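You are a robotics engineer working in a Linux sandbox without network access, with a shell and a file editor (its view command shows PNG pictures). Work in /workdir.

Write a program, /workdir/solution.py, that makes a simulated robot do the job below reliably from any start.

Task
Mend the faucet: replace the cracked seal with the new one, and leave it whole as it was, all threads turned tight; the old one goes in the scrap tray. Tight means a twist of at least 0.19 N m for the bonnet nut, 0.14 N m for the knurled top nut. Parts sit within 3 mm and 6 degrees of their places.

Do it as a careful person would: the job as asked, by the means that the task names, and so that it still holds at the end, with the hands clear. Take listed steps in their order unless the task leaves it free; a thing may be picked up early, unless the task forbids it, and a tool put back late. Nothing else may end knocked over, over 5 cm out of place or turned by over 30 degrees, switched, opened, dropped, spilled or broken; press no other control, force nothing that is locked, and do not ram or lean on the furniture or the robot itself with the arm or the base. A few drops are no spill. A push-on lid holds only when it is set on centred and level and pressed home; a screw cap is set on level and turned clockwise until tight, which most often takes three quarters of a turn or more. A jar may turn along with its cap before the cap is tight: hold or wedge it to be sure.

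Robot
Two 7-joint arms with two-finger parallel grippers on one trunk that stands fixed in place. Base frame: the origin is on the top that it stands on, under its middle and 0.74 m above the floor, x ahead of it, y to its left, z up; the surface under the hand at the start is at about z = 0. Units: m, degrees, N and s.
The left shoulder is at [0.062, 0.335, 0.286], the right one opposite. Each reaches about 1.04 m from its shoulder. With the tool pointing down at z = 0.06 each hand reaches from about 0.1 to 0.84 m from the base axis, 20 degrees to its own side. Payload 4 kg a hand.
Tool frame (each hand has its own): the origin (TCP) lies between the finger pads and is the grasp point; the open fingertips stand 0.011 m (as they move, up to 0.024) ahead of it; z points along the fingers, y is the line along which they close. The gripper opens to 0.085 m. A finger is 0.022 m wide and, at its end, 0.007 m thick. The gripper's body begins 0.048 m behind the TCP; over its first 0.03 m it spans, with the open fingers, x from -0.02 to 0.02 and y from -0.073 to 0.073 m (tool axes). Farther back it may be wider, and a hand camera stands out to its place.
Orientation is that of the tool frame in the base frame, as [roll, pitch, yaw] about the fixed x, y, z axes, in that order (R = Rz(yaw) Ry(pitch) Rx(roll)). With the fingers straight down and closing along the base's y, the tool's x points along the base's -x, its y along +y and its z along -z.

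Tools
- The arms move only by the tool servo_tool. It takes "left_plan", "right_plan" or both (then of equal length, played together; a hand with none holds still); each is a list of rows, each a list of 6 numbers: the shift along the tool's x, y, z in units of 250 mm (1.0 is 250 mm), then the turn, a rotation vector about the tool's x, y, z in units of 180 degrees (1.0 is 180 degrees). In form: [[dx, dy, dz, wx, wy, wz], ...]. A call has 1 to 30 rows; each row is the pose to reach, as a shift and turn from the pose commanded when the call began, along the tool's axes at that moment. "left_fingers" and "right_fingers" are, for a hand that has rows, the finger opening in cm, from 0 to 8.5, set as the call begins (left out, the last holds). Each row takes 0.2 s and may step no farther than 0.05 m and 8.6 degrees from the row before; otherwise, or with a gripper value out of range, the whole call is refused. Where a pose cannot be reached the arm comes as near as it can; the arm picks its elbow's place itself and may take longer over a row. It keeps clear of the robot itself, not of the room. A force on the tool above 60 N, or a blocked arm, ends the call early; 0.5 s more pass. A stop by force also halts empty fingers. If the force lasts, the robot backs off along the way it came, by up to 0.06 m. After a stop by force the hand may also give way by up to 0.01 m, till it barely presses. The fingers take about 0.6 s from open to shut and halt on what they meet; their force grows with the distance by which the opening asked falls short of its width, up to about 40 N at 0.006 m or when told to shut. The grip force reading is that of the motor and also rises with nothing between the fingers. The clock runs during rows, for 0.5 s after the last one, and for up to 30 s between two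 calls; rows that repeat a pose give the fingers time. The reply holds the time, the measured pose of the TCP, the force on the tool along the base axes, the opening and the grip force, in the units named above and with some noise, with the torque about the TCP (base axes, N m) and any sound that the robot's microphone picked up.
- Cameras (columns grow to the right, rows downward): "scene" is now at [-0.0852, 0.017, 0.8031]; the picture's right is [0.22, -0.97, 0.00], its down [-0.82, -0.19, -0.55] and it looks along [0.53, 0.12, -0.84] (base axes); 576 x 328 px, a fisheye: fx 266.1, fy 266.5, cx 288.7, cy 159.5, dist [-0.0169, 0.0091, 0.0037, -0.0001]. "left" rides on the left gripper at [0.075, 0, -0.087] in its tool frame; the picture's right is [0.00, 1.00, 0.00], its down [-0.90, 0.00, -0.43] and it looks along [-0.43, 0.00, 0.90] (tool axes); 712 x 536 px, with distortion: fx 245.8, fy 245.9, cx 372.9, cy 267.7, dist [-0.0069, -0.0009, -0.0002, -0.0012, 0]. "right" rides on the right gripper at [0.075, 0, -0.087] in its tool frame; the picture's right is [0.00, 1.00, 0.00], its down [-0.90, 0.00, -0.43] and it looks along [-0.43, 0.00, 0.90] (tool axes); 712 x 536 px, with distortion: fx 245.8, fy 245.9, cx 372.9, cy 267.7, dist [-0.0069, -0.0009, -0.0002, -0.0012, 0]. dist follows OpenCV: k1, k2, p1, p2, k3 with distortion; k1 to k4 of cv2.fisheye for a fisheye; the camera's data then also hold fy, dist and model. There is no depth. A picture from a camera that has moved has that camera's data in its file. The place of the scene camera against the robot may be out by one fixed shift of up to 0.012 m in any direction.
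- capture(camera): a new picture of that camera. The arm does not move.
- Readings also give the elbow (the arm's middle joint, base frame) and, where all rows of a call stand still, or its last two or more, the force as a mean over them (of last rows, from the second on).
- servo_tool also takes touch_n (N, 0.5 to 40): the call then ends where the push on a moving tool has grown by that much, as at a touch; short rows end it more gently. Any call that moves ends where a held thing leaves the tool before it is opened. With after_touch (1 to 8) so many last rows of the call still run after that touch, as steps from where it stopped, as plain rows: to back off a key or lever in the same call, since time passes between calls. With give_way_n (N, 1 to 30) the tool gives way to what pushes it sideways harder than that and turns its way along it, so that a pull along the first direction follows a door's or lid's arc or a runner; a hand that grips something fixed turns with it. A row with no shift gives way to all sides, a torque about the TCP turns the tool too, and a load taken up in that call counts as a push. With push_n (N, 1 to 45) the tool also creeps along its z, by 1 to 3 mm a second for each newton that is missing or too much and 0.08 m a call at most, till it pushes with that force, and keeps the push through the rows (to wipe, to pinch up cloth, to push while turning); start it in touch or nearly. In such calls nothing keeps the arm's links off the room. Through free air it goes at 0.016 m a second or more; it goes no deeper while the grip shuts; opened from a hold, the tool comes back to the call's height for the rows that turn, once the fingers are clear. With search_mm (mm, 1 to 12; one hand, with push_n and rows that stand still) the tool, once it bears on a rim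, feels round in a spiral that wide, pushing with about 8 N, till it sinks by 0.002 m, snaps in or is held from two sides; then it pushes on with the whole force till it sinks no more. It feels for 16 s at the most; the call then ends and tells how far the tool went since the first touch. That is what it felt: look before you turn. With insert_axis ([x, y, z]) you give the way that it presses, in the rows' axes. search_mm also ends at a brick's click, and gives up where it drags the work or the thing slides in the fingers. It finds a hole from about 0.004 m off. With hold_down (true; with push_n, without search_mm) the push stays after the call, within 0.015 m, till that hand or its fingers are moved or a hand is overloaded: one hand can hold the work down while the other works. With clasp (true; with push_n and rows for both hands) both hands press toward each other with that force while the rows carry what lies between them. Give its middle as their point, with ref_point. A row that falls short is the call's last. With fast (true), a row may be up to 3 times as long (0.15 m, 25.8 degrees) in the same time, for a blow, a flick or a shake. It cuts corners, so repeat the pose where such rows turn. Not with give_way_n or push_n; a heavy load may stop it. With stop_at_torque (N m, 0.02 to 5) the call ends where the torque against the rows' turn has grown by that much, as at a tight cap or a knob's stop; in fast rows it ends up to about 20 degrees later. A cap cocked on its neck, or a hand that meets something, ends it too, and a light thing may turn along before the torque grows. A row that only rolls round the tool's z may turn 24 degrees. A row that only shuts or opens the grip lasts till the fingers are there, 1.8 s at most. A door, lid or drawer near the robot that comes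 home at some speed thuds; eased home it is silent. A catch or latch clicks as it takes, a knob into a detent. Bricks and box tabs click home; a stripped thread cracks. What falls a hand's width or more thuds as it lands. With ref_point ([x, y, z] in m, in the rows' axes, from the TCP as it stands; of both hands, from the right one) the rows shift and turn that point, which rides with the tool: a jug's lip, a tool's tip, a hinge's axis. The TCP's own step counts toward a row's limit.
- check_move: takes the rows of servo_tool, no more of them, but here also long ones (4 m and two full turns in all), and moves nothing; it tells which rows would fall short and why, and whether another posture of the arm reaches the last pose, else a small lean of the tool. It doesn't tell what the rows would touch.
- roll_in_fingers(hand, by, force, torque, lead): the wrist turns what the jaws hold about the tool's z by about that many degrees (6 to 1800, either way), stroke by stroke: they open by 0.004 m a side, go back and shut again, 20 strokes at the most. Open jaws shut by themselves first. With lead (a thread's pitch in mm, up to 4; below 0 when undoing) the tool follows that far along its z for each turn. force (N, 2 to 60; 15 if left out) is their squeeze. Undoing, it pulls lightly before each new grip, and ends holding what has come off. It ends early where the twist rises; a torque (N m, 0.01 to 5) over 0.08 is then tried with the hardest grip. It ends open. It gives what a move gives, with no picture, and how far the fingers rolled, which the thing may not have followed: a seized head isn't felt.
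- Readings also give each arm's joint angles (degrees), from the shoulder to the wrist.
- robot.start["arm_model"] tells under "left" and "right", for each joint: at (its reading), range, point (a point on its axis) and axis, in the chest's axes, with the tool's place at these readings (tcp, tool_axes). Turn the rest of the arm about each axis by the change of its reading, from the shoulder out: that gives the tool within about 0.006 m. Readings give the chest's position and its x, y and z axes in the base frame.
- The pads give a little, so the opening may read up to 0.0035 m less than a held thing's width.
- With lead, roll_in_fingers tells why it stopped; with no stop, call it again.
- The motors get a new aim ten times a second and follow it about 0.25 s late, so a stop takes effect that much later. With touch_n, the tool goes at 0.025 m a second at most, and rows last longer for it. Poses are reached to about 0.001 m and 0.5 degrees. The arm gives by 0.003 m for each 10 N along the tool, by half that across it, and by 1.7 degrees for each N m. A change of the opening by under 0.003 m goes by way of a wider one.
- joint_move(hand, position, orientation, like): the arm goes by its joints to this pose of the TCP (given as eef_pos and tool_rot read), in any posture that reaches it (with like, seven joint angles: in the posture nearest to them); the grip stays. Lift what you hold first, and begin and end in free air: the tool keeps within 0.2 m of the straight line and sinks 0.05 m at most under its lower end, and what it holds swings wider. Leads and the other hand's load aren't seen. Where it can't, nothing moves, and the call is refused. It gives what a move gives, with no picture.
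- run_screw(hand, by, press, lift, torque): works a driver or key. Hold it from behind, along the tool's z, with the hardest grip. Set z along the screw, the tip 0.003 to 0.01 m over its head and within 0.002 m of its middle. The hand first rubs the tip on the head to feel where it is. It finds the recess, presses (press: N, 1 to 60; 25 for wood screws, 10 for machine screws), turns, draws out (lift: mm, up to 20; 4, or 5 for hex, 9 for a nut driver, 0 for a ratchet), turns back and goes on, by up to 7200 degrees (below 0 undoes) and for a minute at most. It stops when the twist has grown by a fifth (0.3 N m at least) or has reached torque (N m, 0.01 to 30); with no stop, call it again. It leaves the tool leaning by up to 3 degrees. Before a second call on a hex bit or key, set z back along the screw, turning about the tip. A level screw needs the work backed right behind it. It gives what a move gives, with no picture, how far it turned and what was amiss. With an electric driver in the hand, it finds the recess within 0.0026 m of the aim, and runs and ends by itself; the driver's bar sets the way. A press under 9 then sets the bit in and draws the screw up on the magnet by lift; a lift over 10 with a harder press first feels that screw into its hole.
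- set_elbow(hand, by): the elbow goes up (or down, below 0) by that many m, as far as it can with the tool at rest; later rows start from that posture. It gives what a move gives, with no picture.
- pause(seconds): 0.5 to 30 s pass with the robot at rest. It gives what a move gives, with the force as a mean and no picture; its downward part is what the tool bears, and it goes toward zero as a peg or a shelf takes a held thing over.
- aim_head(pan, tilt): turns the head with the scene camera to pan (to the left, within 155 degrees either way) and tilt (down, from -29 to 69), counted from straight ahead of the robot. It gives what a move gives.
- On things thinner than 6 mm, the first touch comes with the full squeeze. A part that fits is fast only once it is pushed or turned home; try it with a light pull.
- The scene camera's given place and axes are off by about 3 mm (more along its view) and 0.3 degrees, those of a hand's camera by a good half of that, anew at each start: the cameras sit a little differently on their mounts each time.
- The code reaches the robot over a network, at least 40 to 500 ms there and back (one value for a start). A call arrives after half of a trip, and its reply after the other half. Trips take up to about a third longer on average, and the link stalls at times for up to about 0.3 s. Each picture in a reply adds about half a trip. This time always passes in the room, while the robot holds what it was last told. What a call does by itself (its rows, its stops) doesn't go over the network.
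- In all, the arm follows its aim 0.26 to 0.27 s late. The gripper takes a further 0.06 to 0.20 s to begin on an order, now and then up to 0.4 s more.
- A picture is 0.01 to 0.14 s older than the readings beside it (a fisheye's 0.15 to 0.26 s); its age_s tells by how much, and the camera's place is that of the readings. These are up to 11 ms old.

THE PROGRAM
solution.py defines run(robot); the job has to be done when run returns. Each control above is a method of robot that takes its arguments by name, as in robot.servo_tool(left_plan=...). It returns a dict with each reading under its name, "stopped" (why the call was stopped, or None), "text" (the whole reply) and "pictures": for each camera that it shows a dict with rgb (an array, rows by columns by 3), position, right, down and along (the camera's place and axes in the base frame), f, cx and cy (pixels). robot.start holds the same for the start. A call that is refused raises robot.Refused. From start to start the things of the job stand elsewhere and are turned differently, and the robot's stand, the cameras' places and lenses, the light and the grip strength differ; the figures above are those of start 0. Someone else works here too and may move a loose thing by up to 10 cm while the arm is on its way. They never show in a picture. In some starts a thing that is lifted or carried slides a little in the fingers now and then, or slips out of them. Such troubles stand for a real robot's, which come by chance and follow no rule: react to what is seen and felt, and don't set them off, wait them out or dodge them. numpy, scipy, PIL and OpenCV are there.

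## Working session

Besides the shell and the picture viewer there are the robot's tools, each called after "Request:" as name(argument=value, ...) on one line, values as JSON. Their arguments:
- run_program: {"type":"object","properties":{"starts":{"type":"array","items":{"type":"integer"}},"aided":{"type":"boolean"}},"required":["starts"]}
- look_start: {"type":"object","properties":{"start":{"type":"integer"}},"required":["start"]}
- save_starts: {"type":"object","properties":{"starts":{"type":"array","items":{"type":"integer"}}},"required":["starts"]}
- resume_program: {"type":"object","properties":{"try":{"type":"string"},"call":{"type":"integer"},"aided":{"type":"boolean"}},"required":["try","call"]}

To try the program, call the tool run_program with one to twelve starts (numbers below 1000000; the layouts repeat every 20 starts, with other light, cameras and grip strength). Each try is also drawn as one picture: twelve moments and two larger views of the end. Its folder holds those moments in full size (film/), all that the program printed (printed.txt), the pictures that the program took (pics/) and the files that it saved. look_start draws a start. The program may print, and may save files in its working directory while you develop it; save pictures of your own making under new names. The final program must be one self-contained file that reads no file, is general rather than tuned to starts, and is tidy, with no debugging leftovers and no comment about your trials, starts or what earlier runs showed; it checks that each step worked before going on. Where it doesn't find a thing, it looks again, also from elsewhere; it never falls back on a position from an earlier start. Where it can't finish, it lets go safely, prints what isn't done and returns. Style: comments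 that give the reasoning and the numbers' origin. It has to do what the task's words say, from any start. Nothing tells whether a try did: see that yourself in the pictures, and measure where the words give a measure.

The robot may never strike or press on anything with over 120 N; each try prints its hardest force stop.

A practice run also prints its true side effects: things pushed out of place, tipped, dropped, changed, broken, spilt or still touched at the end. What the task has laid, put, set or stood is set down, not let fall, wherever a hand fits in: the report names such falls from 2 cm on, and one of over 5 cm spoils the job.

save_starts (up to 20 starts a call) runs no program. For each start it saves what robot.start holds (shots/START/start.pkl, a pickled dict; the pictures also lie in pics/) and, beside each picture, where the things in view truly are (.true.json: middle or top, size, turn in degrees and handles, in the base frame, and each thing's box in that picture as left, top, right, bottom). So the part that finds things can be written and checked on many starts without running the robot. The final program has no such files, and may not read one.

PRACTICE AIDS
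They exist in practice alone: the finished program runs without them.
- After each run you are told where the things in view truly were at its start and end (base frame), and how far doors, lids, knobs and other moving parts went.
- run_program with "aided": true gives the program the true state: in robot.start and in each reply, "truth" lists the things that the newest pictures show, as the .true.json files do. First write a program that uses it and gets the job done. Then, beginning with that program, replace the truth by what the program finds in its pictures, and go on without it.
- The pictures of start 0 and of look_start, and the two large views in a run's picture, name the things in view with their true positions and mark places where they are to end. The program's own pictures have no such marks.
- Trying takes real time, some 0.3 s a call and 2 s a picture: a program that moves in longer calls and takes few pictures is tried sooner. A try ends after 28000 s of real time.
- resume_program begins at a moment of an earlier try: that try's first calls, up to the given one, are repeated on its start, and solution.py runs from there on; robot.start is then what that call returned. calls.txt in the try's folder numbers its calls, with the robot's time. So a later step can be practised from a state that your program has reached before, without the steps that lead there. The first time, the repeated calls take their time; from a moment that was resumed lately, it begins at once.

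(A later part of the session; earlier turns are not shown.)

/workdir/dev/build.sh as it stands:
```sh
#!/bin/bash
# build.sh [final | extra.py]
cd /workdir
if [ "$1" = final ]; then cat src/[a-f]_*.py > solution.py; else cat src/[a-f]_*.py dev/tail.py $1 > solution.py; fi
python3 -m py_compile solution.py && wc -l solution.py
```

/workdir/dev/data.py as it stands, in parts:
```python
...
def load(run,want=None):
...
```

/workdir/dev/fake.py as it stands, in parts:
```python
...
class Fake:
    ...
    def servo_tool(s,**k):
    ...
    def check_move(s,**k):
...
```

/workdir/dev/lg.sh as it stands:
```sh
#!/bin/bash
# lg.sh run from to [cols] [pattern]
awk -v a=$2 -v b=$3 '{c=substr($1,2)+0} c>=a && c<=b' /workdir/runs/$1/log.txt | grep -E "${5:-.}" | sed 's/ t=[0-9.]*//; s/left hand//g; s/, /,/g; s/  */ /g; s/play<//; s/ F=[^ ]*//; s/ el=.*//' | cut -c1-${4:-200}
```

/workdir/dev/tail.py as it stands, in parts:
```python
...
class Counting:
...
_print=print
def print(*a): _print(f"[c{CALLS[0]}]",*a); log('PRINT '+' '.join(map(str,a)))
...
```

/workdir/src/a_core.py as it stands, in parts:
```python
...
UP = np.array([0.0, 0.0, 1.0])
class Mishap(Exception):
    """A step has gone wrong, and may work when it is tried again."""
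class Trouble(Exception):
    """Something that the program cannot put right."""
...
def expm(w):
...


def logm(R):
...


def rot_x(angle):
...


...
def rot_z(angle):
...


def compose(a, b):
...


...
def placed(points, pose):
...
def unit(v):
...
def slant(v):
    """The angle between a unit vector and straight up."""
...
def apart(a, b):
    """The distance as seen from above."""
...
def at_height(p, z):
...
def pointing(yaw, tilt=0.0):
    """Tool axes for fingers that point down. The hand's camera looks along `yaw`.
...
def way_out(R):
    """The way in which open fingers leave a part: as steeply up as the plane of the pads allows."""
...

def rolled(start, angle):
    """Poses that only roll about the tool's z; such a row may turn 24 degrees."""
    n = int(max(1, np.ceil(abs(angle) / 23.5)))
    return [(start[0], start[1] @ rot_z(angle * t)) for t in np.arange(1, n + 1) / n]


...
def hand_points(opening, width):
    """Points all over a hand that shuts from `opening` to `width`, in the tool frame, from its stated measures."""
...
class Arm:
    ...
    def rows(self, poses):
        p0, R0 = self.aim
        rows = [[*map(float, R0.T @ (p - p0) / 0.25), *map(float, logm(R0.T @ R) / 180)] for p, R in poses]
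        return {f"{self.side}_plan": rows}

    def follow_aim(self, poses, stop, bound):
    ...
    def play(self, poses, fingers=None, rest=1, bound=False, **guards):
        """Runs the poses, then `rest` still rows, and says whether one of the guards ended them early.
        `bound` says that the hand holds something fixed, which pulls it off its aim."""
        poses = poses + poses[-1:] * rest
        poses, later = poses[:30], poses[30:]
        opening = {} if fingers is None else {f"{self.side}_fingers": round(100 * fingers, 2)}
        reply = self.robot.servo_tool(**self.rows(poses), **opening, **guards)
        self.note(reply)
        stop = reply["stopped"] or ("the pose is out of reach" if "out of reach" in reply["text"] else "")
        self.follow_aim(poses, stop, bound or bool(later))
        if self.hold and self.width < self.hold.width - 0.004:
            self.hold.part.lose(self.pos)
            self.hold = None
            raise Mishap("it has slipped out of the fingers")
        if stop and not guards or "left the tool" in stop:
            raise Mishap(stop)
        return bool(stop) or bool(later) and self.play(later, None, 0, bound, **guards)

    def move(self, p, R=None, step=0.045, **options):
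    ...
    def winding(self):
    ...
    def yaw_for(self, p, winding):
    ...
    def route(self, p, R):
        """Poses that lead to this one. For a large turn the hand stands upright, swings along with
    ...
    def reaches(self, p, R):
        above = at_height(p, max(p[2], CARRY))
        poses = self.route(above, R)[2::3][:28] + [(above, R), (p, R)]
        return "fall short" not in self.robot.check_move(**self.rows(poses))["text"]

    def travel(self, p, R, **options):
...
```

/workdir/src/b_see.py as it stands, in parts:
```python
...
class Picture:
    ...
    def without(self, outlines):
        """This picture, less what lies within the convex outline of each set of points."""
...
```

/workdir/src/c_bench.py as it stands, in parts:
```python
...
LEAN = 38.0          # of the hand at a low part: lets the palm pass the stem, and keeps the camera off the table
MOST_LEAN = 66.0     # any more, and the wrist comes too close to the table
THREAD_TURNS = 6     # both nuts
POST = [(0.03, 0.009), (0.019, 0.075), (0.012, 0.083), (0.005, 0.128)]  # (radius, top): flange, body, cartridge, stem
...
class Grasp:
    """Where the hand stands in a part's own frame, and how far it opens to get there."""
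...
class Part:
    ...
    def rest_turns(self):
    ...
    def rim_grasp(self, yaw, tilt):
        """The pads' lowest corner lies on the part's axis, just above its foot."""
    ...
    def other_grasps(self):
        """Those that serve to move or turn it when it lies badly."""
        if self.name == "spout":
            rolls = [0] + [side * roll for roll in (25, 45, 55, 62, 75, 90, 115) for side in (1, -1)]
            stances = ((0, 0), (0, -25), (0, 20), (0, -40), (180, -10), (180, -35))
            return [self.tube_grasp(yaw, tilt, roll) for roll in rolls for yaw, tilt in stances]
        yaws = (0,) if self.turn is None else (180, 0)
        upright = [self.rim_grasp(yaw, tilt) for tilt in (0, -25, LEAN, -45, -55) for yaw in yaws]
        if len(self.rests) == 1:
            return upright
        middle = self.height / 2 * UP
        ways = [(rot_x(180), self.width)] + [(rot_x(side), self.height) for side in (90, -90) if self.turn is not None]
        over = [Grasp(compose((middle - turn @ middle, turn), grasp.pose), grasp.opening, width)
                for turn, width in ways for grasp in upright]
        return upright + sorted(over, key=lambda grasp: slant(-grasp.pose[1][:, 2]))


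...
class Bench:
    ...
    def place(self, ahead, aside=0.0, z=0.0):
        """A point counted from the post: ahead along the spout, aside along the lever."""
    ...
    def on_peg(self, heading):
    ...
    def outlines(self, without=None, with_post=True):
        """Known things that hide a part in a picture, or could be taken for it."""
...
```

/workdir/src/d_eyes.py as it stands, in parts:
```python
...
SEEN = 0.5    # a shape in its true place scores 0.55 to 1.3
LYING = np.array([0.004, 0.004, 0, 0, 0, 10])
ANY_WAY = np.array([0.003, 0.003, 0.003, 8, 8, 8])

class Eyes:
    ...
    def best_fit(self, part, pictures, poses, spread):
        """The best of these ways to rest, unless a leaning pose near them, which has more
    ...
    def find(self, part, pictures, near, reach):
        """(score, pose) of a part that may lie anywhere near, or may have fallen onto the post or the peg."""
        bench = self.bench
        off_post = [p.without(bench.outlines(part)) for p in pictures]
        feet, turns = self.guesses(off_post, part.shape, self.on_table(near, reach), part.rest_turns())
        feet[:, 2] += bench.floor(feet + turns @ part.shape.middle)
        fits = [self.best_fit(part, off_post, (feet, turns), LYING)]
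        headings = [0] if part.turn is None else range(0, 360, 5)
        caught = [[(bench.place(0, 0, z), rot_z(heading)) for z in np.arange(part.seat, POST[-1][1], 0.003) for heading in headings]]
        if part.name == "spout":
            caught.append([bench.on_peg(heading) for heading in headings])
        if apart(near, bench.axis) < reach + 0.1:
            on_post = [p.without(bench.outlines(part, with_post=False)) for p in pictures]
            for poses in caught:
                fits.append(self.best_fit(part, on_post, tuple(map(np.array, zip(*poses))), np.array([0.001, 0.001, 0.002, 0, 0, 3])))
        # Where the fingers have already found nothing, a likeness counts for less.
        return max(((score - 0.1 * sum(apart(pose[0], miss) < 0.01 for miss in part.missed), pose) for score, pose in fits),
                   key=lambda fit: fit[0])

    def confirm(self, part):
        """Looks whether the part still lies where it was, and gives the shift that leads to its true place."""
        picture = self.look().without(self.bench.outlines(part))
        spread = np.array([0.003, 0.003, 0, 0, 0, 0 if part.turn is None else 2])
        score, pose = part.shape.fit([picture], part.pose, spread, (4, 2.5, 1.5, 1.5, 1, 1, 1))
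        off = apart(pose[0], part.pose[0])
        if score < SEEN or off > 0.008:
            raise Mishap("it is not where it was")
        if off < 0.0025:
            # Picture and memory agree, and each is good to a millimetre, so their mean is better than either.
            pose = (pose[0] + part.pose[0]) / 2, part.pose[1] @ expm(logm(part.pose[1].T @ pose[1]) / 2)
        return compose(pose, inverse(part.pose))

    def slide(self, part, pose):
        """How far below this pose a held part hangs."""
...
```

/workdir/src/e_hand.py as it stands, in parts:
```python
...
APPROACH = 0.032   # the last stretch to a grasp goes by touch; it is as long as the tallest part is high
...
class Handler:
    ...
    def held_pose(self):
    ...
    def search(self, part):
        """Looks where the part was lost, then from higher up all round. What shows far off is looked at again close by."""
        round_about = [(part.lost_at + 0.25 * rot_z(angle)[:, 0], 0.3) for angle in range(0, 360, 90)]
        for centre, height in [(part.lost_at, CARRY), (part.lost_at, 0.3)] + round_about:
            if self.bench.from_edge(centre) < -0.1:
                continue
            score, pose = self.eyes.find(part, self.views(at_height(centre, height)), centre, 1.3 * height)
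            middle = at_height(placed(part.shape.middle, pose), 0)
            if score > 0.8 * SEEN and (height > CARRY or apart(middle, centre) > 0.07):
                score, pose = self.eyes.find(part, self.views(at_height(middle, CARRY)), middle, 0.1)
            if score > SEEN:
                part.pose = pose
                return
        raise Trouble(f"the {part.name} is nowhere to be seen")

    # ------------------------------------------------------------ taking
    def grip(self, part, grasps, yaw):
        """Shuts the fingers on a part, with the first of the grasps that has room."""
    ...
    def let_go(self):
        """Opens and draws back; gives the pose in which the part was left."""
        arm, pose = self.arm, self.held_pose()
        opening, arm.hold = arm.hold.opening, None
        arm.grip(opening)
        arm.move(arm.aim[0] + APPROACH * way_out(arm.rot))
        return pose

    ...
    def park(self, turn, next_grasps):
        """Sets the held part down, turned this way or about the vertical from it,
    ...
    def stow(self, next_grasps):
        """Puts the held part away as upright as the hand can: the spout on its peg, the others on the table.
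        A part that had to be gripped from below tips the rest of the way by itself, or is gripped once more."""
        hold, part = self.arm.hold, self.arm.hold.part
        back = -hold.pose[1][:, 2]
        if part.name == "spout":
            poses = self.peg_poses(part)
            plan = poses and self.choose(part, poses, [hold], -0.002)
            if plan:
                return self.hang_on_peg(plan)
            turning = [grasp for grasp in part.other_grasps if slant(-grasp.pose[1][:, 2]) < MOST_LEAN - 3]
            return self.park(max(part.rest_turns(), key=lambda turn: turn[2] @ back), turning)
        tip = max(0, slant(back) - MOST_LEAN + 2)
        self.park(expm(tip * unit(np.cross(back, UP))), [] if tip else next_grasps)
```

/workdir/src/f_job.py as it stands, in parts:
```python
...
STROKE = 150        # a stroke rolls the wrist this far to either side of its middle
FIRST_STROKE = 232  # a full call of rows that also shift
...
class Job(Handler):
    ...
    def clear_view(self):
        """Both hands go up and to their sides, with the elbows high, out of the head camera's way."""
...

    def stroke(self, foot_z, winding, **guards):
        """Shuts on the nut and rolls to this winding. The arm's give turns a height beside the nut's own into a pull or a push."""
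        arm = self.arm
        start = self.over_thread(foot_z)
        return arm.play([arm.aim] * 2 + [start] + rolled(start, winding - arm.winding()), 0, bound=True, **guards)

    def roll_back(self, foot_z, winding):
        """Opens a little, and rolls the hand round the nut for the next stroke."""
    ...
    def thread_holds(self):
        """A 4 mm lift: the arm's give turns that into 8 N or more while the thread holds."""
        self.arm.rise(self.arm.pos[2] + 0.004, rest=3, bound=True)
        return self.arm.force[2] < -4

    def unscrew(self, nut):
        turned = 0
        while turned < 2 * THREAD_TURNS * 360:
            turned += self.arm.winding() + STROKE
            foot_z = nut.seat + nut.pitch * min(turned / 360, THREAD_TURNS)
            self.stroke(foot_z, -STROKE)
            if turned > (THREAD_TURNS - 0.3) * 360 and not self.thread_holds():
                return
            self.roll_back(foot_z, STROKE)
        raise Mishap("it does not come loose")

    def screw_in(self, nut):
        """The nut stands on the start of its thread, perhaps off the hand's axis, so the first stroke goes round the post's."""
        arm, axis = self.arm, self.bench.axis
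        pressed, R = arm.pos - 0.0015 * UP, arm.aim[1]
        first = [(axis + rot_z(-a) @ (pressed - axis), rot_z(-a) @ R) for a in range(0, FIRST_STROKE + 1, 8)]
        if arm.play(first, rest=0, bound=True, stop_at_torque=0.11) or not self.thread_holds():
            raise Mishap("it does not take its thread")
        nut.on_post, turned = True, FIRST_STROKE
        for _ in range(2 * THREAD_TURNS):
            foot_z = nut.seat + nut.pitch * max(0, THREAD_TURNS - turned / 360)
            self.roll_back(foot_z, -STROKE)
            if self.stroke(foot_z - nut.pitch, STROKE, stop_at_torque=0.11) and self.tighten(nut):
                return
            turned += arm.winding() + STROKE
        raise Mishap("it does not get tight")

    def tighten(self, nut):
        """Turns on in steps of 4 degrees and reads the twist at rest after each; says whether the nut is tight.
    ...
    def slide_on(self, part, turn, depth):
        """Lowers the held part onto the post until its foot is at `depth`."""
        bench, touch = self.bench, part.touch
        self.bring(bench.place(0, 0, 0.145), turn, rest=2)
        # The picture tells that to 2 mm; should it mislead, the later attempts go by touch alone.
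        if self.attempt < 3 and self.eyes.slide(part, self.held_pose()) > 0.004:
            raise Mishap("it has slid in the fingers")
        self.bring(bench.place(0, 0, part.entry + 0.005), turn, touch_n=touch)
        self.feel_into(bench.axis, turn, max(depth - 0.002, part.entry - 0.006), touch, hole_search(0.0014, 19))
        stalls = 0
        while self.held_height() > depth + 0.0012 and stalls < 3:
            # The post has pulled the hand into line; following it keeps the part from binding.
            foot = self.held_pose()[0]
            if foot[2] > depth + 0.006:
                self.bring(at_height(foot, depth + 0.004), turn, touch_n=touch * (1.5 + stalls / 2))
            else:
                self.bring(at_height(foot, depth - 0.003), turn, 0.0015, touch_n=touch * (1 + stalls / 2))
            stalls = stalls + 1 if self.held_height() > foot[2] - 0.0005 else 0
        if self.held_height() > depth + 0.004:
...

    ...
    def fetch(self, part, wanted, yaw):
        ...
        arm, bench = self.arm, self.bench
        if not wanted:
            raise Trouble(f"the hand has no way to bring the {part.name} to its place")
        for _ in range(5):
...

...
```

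```bash
cd /workdir; grep -h "check_move" runs/017_*/log.txt | sed 's/^c[0-9]* !! check_move //' | cut -c1-170 | sed 's/(1 is at the shoulder)//; s/would fall short//' | awk '{k=$0; gsub(/[0-9.]+/,"",k); n[k]++; ex[k]=$0} END{for(k in n) print n[k], ex[k]}' | sort -rn | head -30; python3 - <<'E'
import pickle
d=pickle.load(open('/workdir/shots/0/start.pkl','rb')); print(list(d.keys()))
E
cat > /tmp/t_check.py <<'E'
def run(robot):
    job=Job(Counting(robot)); arm=job.arm
    job.clear_view()
    p=np.array([0.45,0.15,0.25])
    for w0,w1 in((-140,140),(140,-100),(-140,20)):
        arm.travel(p,pointing(arm.yaw_for(p,w0)),rest=2)
        _print('at',w0,arm.last_joint,arm.winding())
        poses=rolled(arm.aim,w1-w0)
        for name,ps in(('all',poses),('third',poses[2::3]+poses[-1:])):
            _print(w0,w1,name,'wrapped',robot.check_move(**arm.rows(ps))['text'][:160])
        n=len(poses)
        _print(w0,w1,'unwrapped',robot.check_move(left_plan=[[0,0,0,0,0,(w1-w0)*k/4/180] for k in range(1,5)])['text'][:160])
        _print(w0,w1,'single',robot.check_move(left_plan=[[0,0,0,0,0,(w1-w0)/180]])['text'][:160])
E
dev/build.sh /tmp/t_check.py
```

```text
23 reaches<choose<install left hand : row 5, 6 (row 5: joint 6, 7 at its end ; short by 0.001 m and 31.0 degrees; another posture of th
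14 reaches<choose<serving<scrap left hand : row 6, 7, 8, 9 (row 6: joint 7 at its end ; short by 0.002 m and 17.0 degrees; another post
14 reaches<choose<grip<fetch<remove left hand : row 5, 6, 7 (row 5: joint 6, 7 at its end ; short by 0.002 m and 35.0 degrees; another 
10 reaches<choose<grip<fetch<remove left hand : row 5, 6, 7, 8 (row 5: joint 7 at its end ; short by 0.001 m and 87.0 degrees; another 
9 reaches<choose<grip<fetch<remove left hand : row 5, 6 (row 5: joint 6, 7 at its end ; short by 0.001 m and 22.0 degrees; another pos
8 reaches<choose<park<stow<remove left hand : row 4, 5, 6, 7 (row 4: joint 6, 7 at its end ; short by 0.001 m and 104.0 degrees; anoth
8 reaches<choose<install left hand : row 5 (row 5: joint 6, 7 at its end ; short by 0.001 m and 5.0 degrees; another posture of the ar
7 reaches<choose<grip<fetch<remove left hand : row 5, 6, 7 (row 5: joint 7 at its end ; short by 0.0 m and 76.0 degrees; another postu
6 reaches<choose<serving<install left hand : row 6, 7 (row 6: joint 6, 7 at its end ; short by 0.001 m and 17.0 degrees; another postu
6 reaches<choose<install left hand : row 5, 6 (row 5: joint 6, 7 at its end ; short by 0.0 m and 31.0 degrees; another posture of the 
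6 reaches<choose<grip<fetch<remove left hand : row 5, 6, 7, 8 (row 5: joint 6, 7 at its end ; short by 0.001 m and 77.0 degrees; anoth
5 reaches<choose<park<stow<regroup left hand : row 5, 6, 7 (row 5: joint 6, 7 at its end ; short by 0.001 m and 93.0 degrees; another 
4 reaches<choose<grip<fetch<install left hand : row 4, 5, 6, 7 (row 4: joint 3, 7 at its end ; short by 0.001 m and 117.0 degrees; ano
4 reaches<choose<grip<fetch<install left hand : row 4, 5, 6 (row 4: joint 3, 7 at its end ; short by 0.001 m and 116.0 degrees; anothe
3 reaches<choose<park<stow<remove left hand : row 4, 5, 6, 7 (row 4: joint 6, 7 at its end ; short by 0.001 m and 99.0 degrees; anothe
2 reaches<choose<serving<scrap left hand : row 6, 7, 8, 9 (row 6: joint 7 at its end ; short by 0.002 m and 9.0 degrees; another postu
2 reaches<choose<serving<scrap left hand : row 5, 6, 7, 8, 9 (row 5: joint 7 at its end ; short by 0.0 m and 64.0 degrees; another pos
2 reaches<choose<serving<scrap left hand : row 4, 5, 6, 7, 8, 9 (row 4: the arm would meet the other arm; short by 0.0 m and 7.0 degrees; another posture of
2 reaches<choose<serving<scrap left hand : row 4, 5, 6, 7, 8 (row 4: the arm would meet the other arm; short by 0.0 m and 5.0 degrees; another posture of th
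2 reaches<choose<serving<scrap left hand : row 4, 5, 6, 7, 8 (row 4: the arm would meet the other arm; short by 0.0 m and 20.0 degrees; another posture of t
2 reaches<choose<serving<scrap left hand : row 3, 4, 5 (row 3: the arm would meet the other arm; short by 0.048 m and 12.0 degrees; another posture of the a
2 reaches<choose<serving<scrap left hand : row 3 (row 3: the arm would meet the other arm; short by 0.02 m and 5.0 degrees; another posture of the arm reach
2 reaches<choose<grip<fetch<remove left hand : row 5, 6, 7, 8 (row 5: joint 7 at its end ; short by 0.0 m and 82.0 degrees; another po
2 reaches<choose<grip<fetch<remove left hand : row 5, 6, 7, 8 (row 5: joint 6, 7 at its end ; short by 0.0 m and 65.0 degrees; another
2 reaches<choose<grip<fetch<remove left hand : row 5, 6, 7 (row 5: joint 6, 7 at its end ; short by 0.0 m and 30.0 degrees; another po
2 reaches<choose<grip<fetch<remove left hand : row 5, 6 (row 5: joint 6, 7 at its end ; short by 0.0 m and 29.0 degrees; another postu
1 reaches<choose<serving<scrap left hand : row 5, 6, 7, 8 (row 5: the arm would meet the other arm; short by 0.0 m and 65.0 degrees; another posture of the 
1 reaches<choose<serving<scrap left hand : row 4, 5, 6 (row 4: the arm would meet the other arm; short by 0.0 m and 11.0 degrees; another posture of the arm
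1 reaches<choose<serving<remove left hand : row 8, 9, 10 (row 8: joint 7 at its end ; short by 0.007 m and 84.0 degrees; another postu
1 reaches<choose<serving<remove left hand : row 8, 9, 10 (row 8: joint 4 at its end ; short by 0.025 m and 295.0 degrees; another post
['stopped', 'text', 'time_s', 'left_eef_pos', 'left_tool_rot', 'left_wrist_force', 'left_torque', 'left_width', 'left_grasp_force', 'left_joint angles', 'left_elbow', 'right_eef_pos', 'right_tool_rot', 'right_wrist_force', 'right_torque', 'right_width', 'right_grasp_force', 'right_joint angles', 'right_elbow', 'chest position', 'chest axes', 'head pan, tilt', 'pictures', 'arm_model']
1556 solution.py
```

Request:
run_program(starts=[0], aided=true)

```text
start 0: the program ran to its end; ended at 36 s after 23 calls; force stops 0; side effects: none; picture: runs/020_start0/film.png
truly, at the start (base frame, m): new seal middle [0.381, 0.265, 0.005], turned 137.0 degrees; swivel spout middle [0.431, 0.06, 0.055], turned -180.0 degrees; glide ring middle [0.499, 0.06, 0.059], turned -180.0 degrees; dome trim middle [0.5, 0.06, 0.094], turned -180.0 degrees; faucet lever middle [0.5, 0.03, 0.111], turned -180.0 degrees; bonnet nut middle [0.5, 0.06, 0.079], turned -180.0 degrees; knurled top nut middle [0.5, 0.06, 0.129], turned -180.0 degrees; cracked seal middle [0.5, 0.06, 0.014], turned -180.0 degrees; scrap tray top [0.77, 0.06, 0.004], turned -180.0 degrees; faucet leaflet middle [0.591, -0.294, 0.133], turned -161.0 degrees
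truly, at the end (base frame, m): new seal middle [0.381, 0.265, 0.005], turned 137.0 degrees; swivel spout middle [0.431, 0.06, 0.055], turned -180.0 degrees; glide ring middle [0.499, 0.06, 0.059], turned -180.0 degrees; dome trim middle [0.5, 0.06, 0.094], turned -180.0 degrees; faucet lever middle [0.5, 0.03, 0.111], turned -180.0 degrees; bonnet nut middle [0.5, 0.06, 0.079], turned -180.0 degrees; knurled top nut middle [0.5, 0.06, 0.129], turned -180.0 degrees; cracked seal middle [0.5, 0.06, 0.014], turned -180.0 degrees; scrap tray top [0.77, 0.06, 0.004], turned -180.0 degrees; scrap tray middle [0.77, 0.06, 0.013], turned -180.0 degrees; faucet leaflet middle [0.591, -0.294, 0.133], turned -161.0 degrees
at -140 -121.4 -140.02825909082037
-140 140 all wrapped left hand would fall short: row 8, 9, 10, 11 (row 8: joint 6, 7 at its end (1 is at the shoulder); short by 0.001 m and 72.0 degrees; another posture of the arm
-140 140 third wrapped left hand would fall short: row 3, 4 (row 3: joint 6, 7 at its end (1 is at the shoulder); short by 0.001 m and 49.0 degrees; another posture of the arm reaches
-140 140 unwrapped every row is in reach
-140 140 single every row is in reach
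at 140 95.6 139.97374722295172
140 -100 all wrapped left hand would fall short: row 9, 10, 11 (row 9: joint 6, 7 at its end (1 is at the shoulder); short by 0.001 m and 64.0 degrees; another posture of the arm re
140 -100 third wrapped left hand would fall short: row 3, 4 (row 3: joint 6, 7 at its end (1 is at the shoulder); short by 0.001 m and 64.0 degrees; another posture of the arm reaches
140 -100 unwrapped every row is in reach
140 -100 single every row is in reach
at -140 -90.1 -139.91563483222058
-140 20 all wrapped every row is in reach
-140 20 third wrapped every row is in reach
-140 20 unwrapped every row is in reach
-140 20 single every row is in reach
```

```bash
cd /workdir; ls runs/017_start28 runs/017_start28/film | head -40; ls runs | tr '\n' ' '; grep -h "tighten\|thread_holds\|slide_on" runs/017_start28/log.txt | cut -c1-190
```

```text
runs/017_start28:
calls.txt
data.pks
film
film.png
log.txt
pics
printed.txt
solution.py

runs/017_start28/film:
00_0s.png
01_32s.png
02_91s.png
03_138s.png
04_205s.png
05_293s.png
06_463s.png
07_637s.png
08_798s.png
09_933s.png
10_1151s.png
11_1282s.png
002_start0 003_start0 004_start0 005_start0 006_start0 007_start0 008_start0 009_start0 010_start0 011_start0 012_start1 012_start12 012_start13 012_start14 012_start16 012_start17 012_start19 012_start2 012_start3 012_start4 012_start5 012_start9 013_start9 014_start0 015_start20 015_start21 015_start22 015_start23 015_start24 015_start25 015_start29 015_start33 015_start35 015_start36 015_start37 015_start39 016_start22 016_start26 016_start27 016_start28 016_start30 016_start31 016_start32 016_start34 016_start35 016_start38 016_start42 016_start43 017_start20 017_start22 017_start26 017_start28 017_start30 017_start34 017_start35 017_start43 018_start28 019_start20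 019_start26 019_start34 020_start0 c59 t=174.8 < thread_holds  = False | p=[549.8, 60.8, 157.6] F=[0.7, 0.1, -0.7] w=24.1 J7=-112 el=0.5043
c134 t=323.7 < thread_holds  = True | p=[549.7, 60.2, 98.8] F=[2.1, -2.2, -7.7] w=49.9 J7=-114 el=0.5104
c137 t=337.2 < thread_holds  = False | p=[550.7, 61.0, 102.8] F=[0.6, 0.3, 0.0] w=49.8 J7=-113 el=0.5051
c266 t=519.0 PIC 20 look<slide<slide_on<install ERR [0.5, 1.1, -0.2] true [0.55, 0.06, 0.15] yaw 82.0 tilt 0 | p=[550.5, 65.9, 171.0] F=[0.6, -0.2, 0.7] w=47.4 J7=-51 el=0.5501
c281 t=544.6 < slide_on new seal [x-89.8 sl0] 0.009 = None foot ([549.7, 60.5, 8.7] [x-90.2 sl1]) | p=[549.8, 65.7, 34.8] F=[-0.3, 0.9, 0.6] w=47.4 J7=-38 el=0.4712
c301 t=571.7 PIC 22 look<slide<slide_on<install ERR [0.0, 0.5, 1.0] true [0.482, 0.058, 0.18] yaw -178.0 tilt 2 | p=[495.6, 59.0, 177.5] F=[-0.9, -0.5, -1.6] w=18.6 J7=-53 el=0.6642
c342 t=633.1 PIC 24 look<slide<slide_on<install ERR [-1.3, 0.5, 0.4] true [0.483, 0.058, 0.182] yaw -178.0 tilt 1 | p=[495.8, 59.0, 178.4] F=[-0.6, -0.5, -2.8] w=18.9 J7=-39 el=0.6551
c346 t=644.6 < slide_on spout [x-177.8 sl0] 0.019 = None foot ([550.2, 60.0, 19.7] [x-177.8 sl1]) | p=[495.5, 58.0, 51.7] F=[0.8, 0.8, -1.8] w=18.9 J7=-39 el=0.597
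c363 t=673.8 PIC 26 look<slide<slide_on<install ERR [-0.5, 0.1, -0.4] true [0.551, 0.062, 0.151] yaw -104.0 tilt 0 | p=[548.5, 65.6, 171.1] F=[-0.1, 0.2, 0.0] w=45.7 J7=-67 el=0.6136
c367 t=682.7 < slide_on glide ring [x-59.8 sl0] 0.053 = None foot ([550.7, 60.6, 53.7] [x-59.8 sl0]) | p=[548.5, 64.1, 79.7] F=[-1.1, 0.2, 1.9] w=45.7 J7=-51 el=0.558
c384 t=701.1 PIC 28 look<slide<slide_on<install ERR [-0.3, 0.5, -0.4] true [0.551, 0.06, 0.16] yaw 60.0 tilt 0 | p=[550.3, 61.1, 169.9] F=[-0.2, -0.1, -0.4] w=49.7 J7=-116 el=0.537
c387 t=708.0 < slide_on bonnet nut [x-59.3 sl0] 0.074 = None foot ([549.7, 60.9, 73.4] [x-59.4 sl0]) | p=[549.4, 61.6, 97.7] F=[-3.2, -0.1, -2.2] w=49.7 J7=-113 el=0.5022
c389 t=715.9 < thread_holds  = True | p=[549.3, 58.9, 96.6] F=[-1.2, -3.2, -5.5] w=49.7 J7=89 el=0.5812
c410 t=807.2 < tighten bonnet nut = True T 0.81 | p=[550.2, 60.2, 89.8] F=[-0.3, -1.0, -0.1] w=48.5 J7=-14 el=0.5798
c427 t=827.3 PIC 30 look<slide<slide_on<install ERR [0.2, -0.5, -0.1] true [0.549, 0.059, 0.154] yaw 174.0 tilt 0 | p=[549.2, 59.7, 169.0] F=[-0.2, 0.2, -1.1] w=47.5 J7=-79 el=0.4828
c429 t=832.5 < slide_on dome [x-89.8 sl0] 0.086 = None foot ([549.6, 60.7, 86.9] [x-89.7 sl0]) | p=[549.6, 61.9, 110.5] F=[0.0, 0.0, -1.1] w=47.5 J7=-77 el=0.4538
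c477 t=880.2 PIC 34 look<slide<slide_on<install ERR [0.3, 1.2, 1.2] true [0.551, 0.03, 0.152] yaw -178.0 tilt 3 | p=[550.0, 60.9, 171.5] F=[0.5, 0.1, -0.5] w=23.1 J7=46 el=0.5987
c481 t=887.5 < slide_on lever [x-87.8 sl0] 0.103 = None foot ([549.9, 61.5, 103.0] [x-88.1 sl0]) | p=[549.9, 61.3, 129.9] F=[0.3, 0.9, 0.1] w=23.1 J7=46 el=0.5827
c498 t=908.2 PIC 36 look<slide<slide_on<install ERR [-0.2, 0.6, 0.3] true [0.552, 0.06, 0.153] yaw -13.0 tilt 1 | p=[551.6, 60.7, 171.4] F=[-0.1, 0.6, -0.7] w=24.2 J7=-111 el=0.4892
c500 t=912.3 < slide_on top nut [x-59.3 sl0] 0.1265 = None foot ([550.1, 60.3, 126.1] [x-59.6 sl0]) | p=[549.9, 60.5, 152.7] F=[0.4, 0.0, 2.2] w=24.2 J7=-110 el=0.4833
c502 t=920.5 < thread_holds  = True | p=[549.9, 60.0, 152.2] F=[-1.2, -1.1, -10.2] w=24.2 J7=100 el=0.5885
c510 t=935.7 < tighten top nut = False T 0.0 | p=[550.0, 60.2, 152.9] F=[0.1, 0.0, -0.2] w=24.1 J7=-87 el=0.4899
c520 t=959.7 < tighten top nut = False T -0.02 | p=[549.8, 59.7, 151.0] F=[0.2, 0.1, 1.3] w=23.2 J7=-67 el=0.5821
c528 t=973.8 < tighten top nut = False T -0.01 | p=[550.3, 60.1, 151.3] F=[-0.3, -0.8, -0.5] w=23.8 J7=-34 el=0.6029
c536 t=987.6 < tighten top nut = False T -0.02 | p=[550.0, 61.1, 151.0] F=[0.4, 0.5, 0.3] w=23.9 J7=-84 el=0.4896
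c544 t=1001.4 < tighten top nut = False T 0.02 | p=[550.0, 60.1, 150.3] F=[0.3, -0.2, 0.5] w=23.6 J7=24 el=0.5952
c552 t=1017.5 < tighten top nut = False T -0.04 | p=[551.4, 59.7, 149.6] F=[1.0, -2.9, -0.3] w=23.5 J7=-20 el=0.599
c560 t=1030.8 < tighten top nut = False T -0.01 | p=[549.8, 60.6, 149.2] F=[-0.3, -0.2, -2.4] w=23.9 J7=-98 el=0.553
c568 t=1042.2 < tighten top nut = False T 0.01 | p=[549.7, 60.6, 149.2] F=[0.4, 0.1, 0.1] w=23.0 J7=-92 el=0.5293
c601 t=1175.7 < thread_holds  = False | p=[550.0, 60.0, 156.8] F=[0.8, 0.7, -1.0] w=23.8 J7=-113 el=0.508
c607 t=1179.9 PIC 37 look<slide<slide_on<install ERR [0.4, -0.6, -1.6] true [0.55, 0.061, 0.155] yaw 83.0 tilt 0 | p=[549.9, 61.3, 173.0] F=[-0.4, -0.1, -0.6] w=23.8 J7=-114 el=0.519
c609 t=1183.6 < slide_on top nut [x-59.3 sl0] 0.1265 = None foot ([550.2, 60.4, 125.7] [x-59.1 sl0]) | p=[549.7, 61.3, 153.8] F=[-0.3, -0.4, -0.4] w=23.8 J7=-113 el=0.5067
c611 t=1191.5 < thread_holds  = True | p=[549.9, 59.4, 152.1] F=[-0.4, -2.9, -7.2] w=23.8 J7=94 el=0.5969
c629 t=1276.9 < tighten top nut = True T 0.35 | p=[550.5, 60.1, 146.1] F=[1.1, -2.8, -0.2] w=23.8 J7=-22 el=0.5988
```

```bash
cd /workdir; dev/lg.sh 017_start28 295 345 220; cat dev/fake.py | head -80; cat dev/fk.sh; ls /tmp/sv_*.pk | wc -l
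```

```text
c301 PIC 22 look<slide<slide_on<install ERR [0.0,0.5,1.0] true [0.482,0.058,0.18] yaw -178.0 tilt 2 | p=[495.6,59.0,177.5] w=18.6 J7=-53
c301 < slide spout ([550.6,60.9,144.6] [x-177.9 sl0]) = 5.204e-18 | p=[495.6,59.0,177.5] w=18.6 J7=-53
c307 < feel_into [550.2,60.7,0.0] [x-177.8 sl0] 0.069 3.5 = None foot [548.2,60.9,67.5] taps 3 | p=[493.5,58.6,100.8] w=18.6 J7=-56
c311 PRINT put on the spout: it does not slide down to its seat | p=[493.4,58.4,88.2] w=18.6 J7=-57
c311 > regroup spout | p=[493.4,58.4,88.2] w=18.6 J7=-57
c313 > hang_on_peg Plan(([660.2,61.0,8.0] [x95.2 sl0]) hand yaw 95 lean 25 back 0.0) | p=[492.7,58.9,113.2] w=18.6 J7=-56
c318 < feel_into [660.2,61.0,8.0] [x95.2 sl0] 0.029 3 = None foot [660.3,61.2,27.3] taps 1 | p=[655.4,115.8,60.4] w=18.6 J7=59
c322 < let_go = ([662.0,60.2,3.6] [x95.1 sl0]) | p=[657.1,114.4,69.6] w=27.1 J7=58
c325 !! set_elbow relax<regroup out of reach,approached as far as the arm can: row 1
c325 > install spout | p=[656.5,116.2,190.7] w=27.1 J7=-7
c332 PIC 23 look<confirm<confirm<grip<fetch | p=[654.6,120.8,100.2] w=38.8 J7=66
c332 < confirm spout SC 0.73 off [0.7,2.3,0.0] ERR [-0.3,2.1,0.0] true [0.656,0.134,0.027] yaw 95.0 tilt 17 | p=[654.6,120.8,100.2] w=38.8 J7=66
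c335 < grip spout -177.8 = None ([661.8,59.0,12.7] [x94.6 sl17]) lean 42 yaw 95 work True | p=[656.8,120.4,27.4] w=18.9 J7=68
c342 PIC 24 look<slide<slide_on<install ERR [-1.3,0.5,0.4] true [0.483,0.058,0.182] yaw -178.0 tilt 1 | p=[495.8,59.0,178.4] w=18.9 J7=-39
c342 < slide spout ([550.2,61.1,146.0] [x-177.9 sl0]) = 0.001 | p=[495.8,59.0,178.4] w=18.9 J7=-39
c344 < feel_into [550.2,60.7,0.0] [x-177.8 sl0] 0.069 3.5 = None foot [550.0,60.1,69.1] taps 1 | p=[495.6,58.3,101.5] w=18.9 J7=-38
import sys,os,json,glob,pickle,time,builtins
os.environ['OMP_NUM_THREADS']='1'
exec(compile(''.join(open(f).read() for f in sorted(glob.glob('/workdir/src/[a-f]_*.py'))),'sol','exec'))
os.makedirs('/tmp/fk',exist_ok=True); os.chdir('/tmp/fk')
def frames():
    fn=sys._getframe(1); F={}
    while fn: F.setdefault(fn.f_code.co_name,fn.f_locals); fn=fn.f_back
    return F
class Fake:
    class Refused(Exception): pass
    def __init__(s,n):
        s.n=n; s.start=pickle.load(open(f'/workdir/shots/{n}/start.pkl','rb')); s.r={k:v for k,v in s.start.items() if k!='pictures'}
        s.pose={h:(np.array(s.r[h+'_eef_pos']),pointing(0)) for h in ('left','right')}; s.sh={'left':np.array([0.062,0.335,0.286]),'right':np.array([0.062,-0.335,0.286])}
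        s.t=0; s.checks=0; s.short=[]; s.calls=0
    def reply(s,stop=None): return {**s.r,'stopped':stop,'text':'','time_s':round(s.t,1)}
    def servo_tool(s,**k):
        h='left' if 'left_plan' in k else 'right'; rows=np.array(k[h+'_plan']); p0,R0=s.pose[h]; assert 1<=len(rows)<=30
        ps=[(p0+R0@r[:3]*0.25,R0@expm(r[3:]*180)) for r in rows]; prev=(p0,R0); stop=None; F=frames(); names=list(F)[2:7]; s.calls+=1
        for p,R in ps:
            w=logm(prev[1].T@R); d=np.linalg.norm(p-prev[0])
            assert d<=0.05 and (np.linalg.norm(w)<=8.6 or (np.hypot(w[0],w[1])<1e-3 and d<1e-5 and abs(w[2])<=24)),(d,w,names)
            s.t+=max(0.2,d/0.025 if 'touch_n' in k else 0); prev=(p,R)
            q=s.r[h+'_joint angles']=list(s.r[h+'_joint angles']); sg=np.sign(s.sh[h][1]); q[6]+=wrap(sg*(180-yaw_of(R)+bearing(p-s.sh[h]))-q[6]); sp=np.linalg.norm(p-0.31*R[:,2]-s.sh[h])
            if abs(q[6])>185 or not 0.25<sp<0.725: s.short.append((h,names[1:5],0,round(q[6]),round(sp,3)))
            if 'stop_at_torque' in k and F['screw_in'].get('turned',0)>2000: stop='torque'; break
        s.t+=0.7; s.pose[h]=prev
        s.r[h+'_eef_pos']=prev[0].tolist(); s.r[h+'_tool_rot']=Rotation.from_matrix(prev[1]).as_euler('xyz',degrees=True).tolist()
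        f=k.get(h+'_fingers')
        if f: s.r[h+'_width']=f/100
        if f==0: s.r[h+'_width']=job.arm.hold.width if job.arm.hold else sys._getframe(3).f_locals['plan'].grasp.width
        s.r[h+'_wrist_force']=[0,0,-9 if 'thread_holds' in F and 'screw_in' in F else 0]; s.r[h+'_torque']=[0,0,0.4]
        return s.reply(stop)
    def aim_head(s,**k): return s.reply()
    def set_elbow(s,**k): return s.reply()
    def check_move(s,**k):
        assert len(k['left_plan'])<=30; s.checks+=1; return {'text':'ok'}
def survey(s):
    b=s.bench; run=[f for f in sorted(glob.glob('/tmp/sv_*.pk')) if int(f.split('start')[1][:-3])%20==s.arm.robot.n][0]
    b.axis,b.heading,b.tray,b.outline,b.others,seal,_=pickle.load(open(run,'rb')); b.parts['new seal'].pose=(at_height(seal[0],0),np.eye(3))
    s.clear_view(); s.feel_axis()
Job.survey=survey
Eyes.confirm=lambda s,part:(np.zeros(3),np.eye(3)); Eyes.slide=lambda *a:0; Eyes.is_bare=lambda *a:True; Eyes.look=lambda s:None; Eyes.find_tray=lambda *a:True
_sd=Handler.set_down
def sd(s,plan):
    print(s.arm.hold.part.name[:5],(1000*rot_z(-s.bench.heading)@(plan.pose[0]-s.bench.axis)).round().astype(int)[:2].tolist(),round(slant(-plan.hand[1][:,2])),end='; '); _sd(s,plan)
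Handler.set_down=sd
_g=Handler.grip
def g(s,part,*a):
    _g(s,part,*a); h=s.arm.hold; back=np.linalg.norm(h.pose[0]-h.kind.pose[0])
    if back>0.0012 or h.kind is not part.work_grasps[0]: print(f'<{part.name[:5]} back {1000*back:.1f} g{(part.work_grasps+part.other_grasps).index(h.kind)}>',end=' ')
Handler.grip=g
_i=Job.__init__
def init(s,r):
    global job; _i(s,r); job=s
Job.__init__=init
if __name__=='__main__':
  for n in map(int,sys.argv[1:]):
    t0=time.time(); f=Fake(n); print(n,end=': '); run(f)
    seen=[]; [seen.append(x) for x in f.short if x[:3] not in [y[:3] for y in seen]]
    print('  -> sim',round(f.t),'cpu',round(time.time()-t0),'calls',f.calls,'checks',f.checks,seen[:4])
cd /workdir/dev; (python3 fake.py 0 1 2 3 4 5 6 7 8 9 > /tmp/f1.txt 2>&1 & python3 fake.py 10 11 12 13 14 15 16 17 18 19 > /tmp/f2.txt 2>&1; wait); cat /tmp/f1.txt /tmp/f2.txt | sed 's/The faucet has.*/OK/; s/np.float64//g' | cut -c1-400
24
```

```bash
cd /workdir; cp -r src old/src_017; python3 - <<'E'
import re
def sub(f,a,b):
    s=open(f).read(); assert s.count(a)==1,(f,a,s.count(a)); open(f,'w').write(s.replace(a,b))
A,C,D,E,F=['src/'+n for n in('a_core.py','c_bench.py','d_eyes.py','e_hand.py','f_job.py')]
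sub(A,'''def rolled(start, angle):
    """Poses that only roll about the tool's z; such a row may turn 24 degrees."""
    n = int(max(1, np.ceil(abs(angle) / 23.5)))''','''def rolled(start, angle, step=23.5):
    """Poses that only roll about the tool's z; such a row may turn 24 degrees."""
    n = int(max(1, np.ceil(abs(angle) / step)))''')
sub(A,'''        rows = [[*map(float, R0.T @ (p - p0) / 0.25), *map(float, logm(R0.T @ R) / 180)] for p, R in poses]
        return {f"{self.side}_plan": rows}
''','''        return np.array([[*R0.T @ (p - p0) / 0.25, *logm(R0.T @ R) / 180] for p, R in poses])
''')
sub(A,'''        opening = {} if fingers is None else {f"{self.side}_fingers": round(100 * fingers, 2)}
        reply = self.robot.servo_tool(**self.rows(poses), **opening, **guards)
''','''        opening = {} if fingers is None else {f"{self.side}_fingers": round(100 * fingers, 2)}
        reply = self.robot.servo_tool(**{f"{self.side}_plan": self.rows(poses).tolist()}, **opening, **guards)
''')
sub(A,'''        poses = self.route(above, R)[2::3][:28] + [(above, R), (p, R)]
        return "fall short" not in self.robot.check_move(**self.rows(poses))["text"]
''','''        rows = self.rows(self.route(above, R)[2::3][:28] + [(above, R), (p, R)])
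        for before, turn in zip(rows[:, 3:], rows[1:, 3:]):
            # check_move takes a rotation vector as it stands, so one that passes 180 degrees has to go on growing.
            turn[:] = min(turn, turn - 2 * unit(turn), key=lambda w: np.linalg.norm(w - before))
        return "fall short" not in self.robot.check_move(**{f"{self.side}_plan": rows.tolist()})["text"]
''')
sub(C,'MOST_LEAN = 66.0 ','MOST_LEAN = 77.0 ')
sub(C,'''        middle = self.height / 2 * UP
        ways = [(rot_x(180), self.width)] + [(rot_x(side), self.height) for side in (90, -90) if self.turn is not None]
        over = [Grasp(compose((middle - turn @ middle, turn), grasp.pose), grasp.opening, width)
                for turn, width in ways for grasp in upright]
        return upright + sorted(over, key=lambda grasp: slant(-grasp.pose[1][:, 2]))
''','''        # Upside down, the hand leans as far as it can, since it can only right the part by leaning the other way.
        ways = [(180, self.width, tilt) for tilt in (45, LEAN, -60, -45, -25, 0)]
        if self.name == "lever":
            ways += [(side, self.height, tilt) for tilt in (0, -25, 25) for side in (90, -90)]
        middle, over = self.height / 2 * UP, []
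        for (angle, width, tilt), yaw in itertools.product(ways, yaws):
            grasp, turn = self.rim_grasp(yaw, tilt), rot_x(angle)
            over.append(Grasp(compose((middle - turn @ middle, turn), grasp.pose), grasp.opening, width))
        # A hand that leans away from the lever's handle would stand it on the handle's end.
        return upright + [grasp for grasp in over if self.turn is None or grasp.pose[1][0, 2] < 0.01]
''')
sub(D,'''        fits = [self.best_fit(part, off_post, (feet, turns), LYING)]
        headings = [0] if part.turn is None else range(0, 360, 5)
        caught = [[(bench.place(0, 0, z), rot_z(heading)) for z in np.arange(part.seat, POST[-1][1], 0.003) for heading in headings]]
        if part.name == "spout":
            caught.append([bench.on_peg(heading) for heading in headings])
        if apart(near, bench.axis) < reach + 0.1:
            on_post = [p.without(bench.outlines(part, with_post=False)) for p in pictures]
            for poses in caught:
                fits.append(self.best_fit(part, on_post, tuple(map(np.array, zip(*poses))), np.array([0.001, 0.001, 0.002, 0, 0, 3])))
        # Where the fingers have already found nothing, a likeness counts for less.
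        return max(((score - 0.1 * sum(apart(pose[0], miss) < 0.01 for miss in part.missed), pose) for score, pose in fits),
                   key=lambda fit: fit[0])
''','''        fits = [self.best_fit(part, off_post, (feet, turns), LYING)]
        headings = [0] if part.turn is None else range(0, 360, 5)
        caught = [[(bench.place(0, 0, z), rot_z(heading)) for z in np.arange(part.seat, POST[-1][1], 0.003) for heading in headings]]
        if part.name == "spout":
            caught.append([bench.on_peg(heading) for heading in headings])
        for poses in caught:
            lowest = poses[0][0]
            if part.lost_at is not None and max(apart(part.lost_at, lowest), apart(near, lowest)) < 0.14:
                on_post = [p.without(bench.outlines(part, with_post=False)) for p in pictures]
                score, (foot, turn) = self.best_fit(part, on_post, tuple(map(np.array, zip(*poses))), CAUGHT)
                fits.append((score, (at_height(foot, max(foot[2], lowest[2])), turn)))

        def discounted(score, pose):
            """A likeness counts for less where the fingers have found nothing, above all among the post's many rims."""
            misses = sum(apart(pose[0], miss) < 0.01 for miss in part.missed)
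            return score - misses * (0.4 if apart(pose[0], bench.axis) < 0.01 else 0.1), pose
        return max(itertools.starmap(discounted, fits), key=lambda fit: fit[0])
''')
sub(D,'''LYING = np.array([0.004, 0.004, 0, 0, 0, 10])
''','''# How widely a fit first searches, along and about the base's axes.
LYING = np.array([0.004, 0.004, 0, 0, 0, 10])
CAUGHT = np.array([0.001, 0.001, 0.002, 0, 0, 3])
''')
sub(D,'''        if score < SEEN or off > 0.008:
''','''        if score < 0.7 * SEEN or off > 0.008:  # a single view, in which the fingers hide much, scores lower
''')
sub(E,'''        raise Trouble(f"the {part.name} is nowhere to be seen")
''','''        if not part.missed:
            raise Trouble(f"the {part.name} is nowhere to be seen")
        part.missed = ()
        raise Mishap("it is nowhere but where the fingers have missed it")
''')
sub(E,'''        arm.grip(opening)
        arm.move(arm.aim[0] + APPROACH * way_out(arm.rot))
''','''        arm.grip(opening)
        arm.move(arm.aim[0] - APPROACH * arm.rot[:, 2])
''')
sub(E,'''            turning = [grasp for grasp in part.other_grasps if slant(-grasp.pose[1][:, 2]) < MOST_LEAN - 3]
            return self.park(max(part.rest_turns(), key=lambda turn: turn[2] @ back), turning)
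        tip = max(0, slant(back) - MOST_LEAN + 2)
        self.park(expm(tip * unit(np.cross(back, UP))), [] if tip else next_grasps)
''','''            turning = [grasp for grasp in part.other_grasps if slant(-grasp.pose[1][:, 2]) < 63]
            return self.park(max(part.rest_turns(), key=lambda turn: turn[2] @ back), turning)
        hand = placed(hand_points(hold.opening, hold.width), hold.pose)
        for tip in range(0, 181, 3):
            turn = expm(tip * unit(np.cross(back, UP)))
            if slant(turn @ back) < MOST_LEAN and (hand @ turn[2]).min() > (part.shape.points @ turn[2]).min() - 0.004:
                return self.park(turn, [] if tip else next_grasps)
''')
sub(F,'''    def stroke(self, foot_z, winding, **guards):''','''    def stroke(self, foot_z, winding, step=23.5, **guards):''')
sub(F,'''rolled(start, winding - arm.winding()), 0, bound=True, **guards)''','''rolled(start, winding - arm.winding(), step), 0, bound=True, **guards)''')
sub(F,'''        """A 4 mm lift: the arm's give turns that into 8 N or more while the thread holds."""''','''        """A 4 mm lift: the arm's give turns that into 5 to 12 N while the thread holds."""''')
sub(F,'return self.arm.force[2] < -4','return self.arm.force[2] < -3.5')
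sub(F,'if turned > (THREAD_TURNS - 0.3) * 360 and','if turned > THREAD_TURNS * 360 and')
sub(F,'''        if arm.play(first, rest=0, bound=True, stop_at_torque=0.11) or not self.thread_holds():
            raise Mishap("it does not take its thread")
        nut.on_post, turned = True, FIRST_STROKE
        for _ in range(2 * THREAD_TURNS):
            foot_z = nut.seat + nut.pitch * max(0, THREAD_TURNS - turned / 360)
            self.roll_back(foot_z, -STROKE)
            if self.stroke(foot_z - nut.pitch, STROKE, stop_at_torque=0.11) and self.tighten(nut):
                return
            turned += arm.winding() + STROKE
        raise Mishap("it does not get tight")
''','''        if arm.play(first, rest=0, bound=True, stop_at_torque=0.2) or not self.thread_holds():
            raise Mishap("it does not take its thread")
        nut.on_post, to_go = True, THREAD_TURNS * 360 - FIRST_STROKE
        while to_go > -THREAD_TURNS * 360:
            foot_z = nut.seat + nut.pitch * max(0, to_go) / 360
            self.roll_back(foot_z, -STROKE)
            # A stop takes effect 0.25 s late, so the last stroke goes slowly. Fast ones shake the reading by up to 0.15 N m.
            step, limit = (23.5, 0.25) if to_go > 2 * STROKE + 45 else (6, 0.11)
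            if self.stroke(foot_z - nut.pitch, STROKE, step, stop_at_torque=limit) and self.tighten(nut):
                return
            to_go -= arm.winding() + STROKE
        raise Mishap("it does not get tight")
''')
sub(F,'''self.eyes.slide(part, self.held_pose()) > 0.004:''','''self.eyes.slide(part, self.held_pose()) > max(0.004, part.height / 4):''')
sub(F,'''            raise Trouble(f"the hand has no way to bring the {part.name} to its place")''','''            raise Mishap("the hand has no way to bring it to its place")''')
E
sed -i "s/F\['screw_in'\].get('turned',0)>2000/F['screw_in'].get('to_go',999)<200/" dev/fake.py; time dev/fk.sh
```

```text
bash: dev/fk.sh: Permission denied

real	0m0.001s
user	0m0.001s
sys	0m0.001s
```

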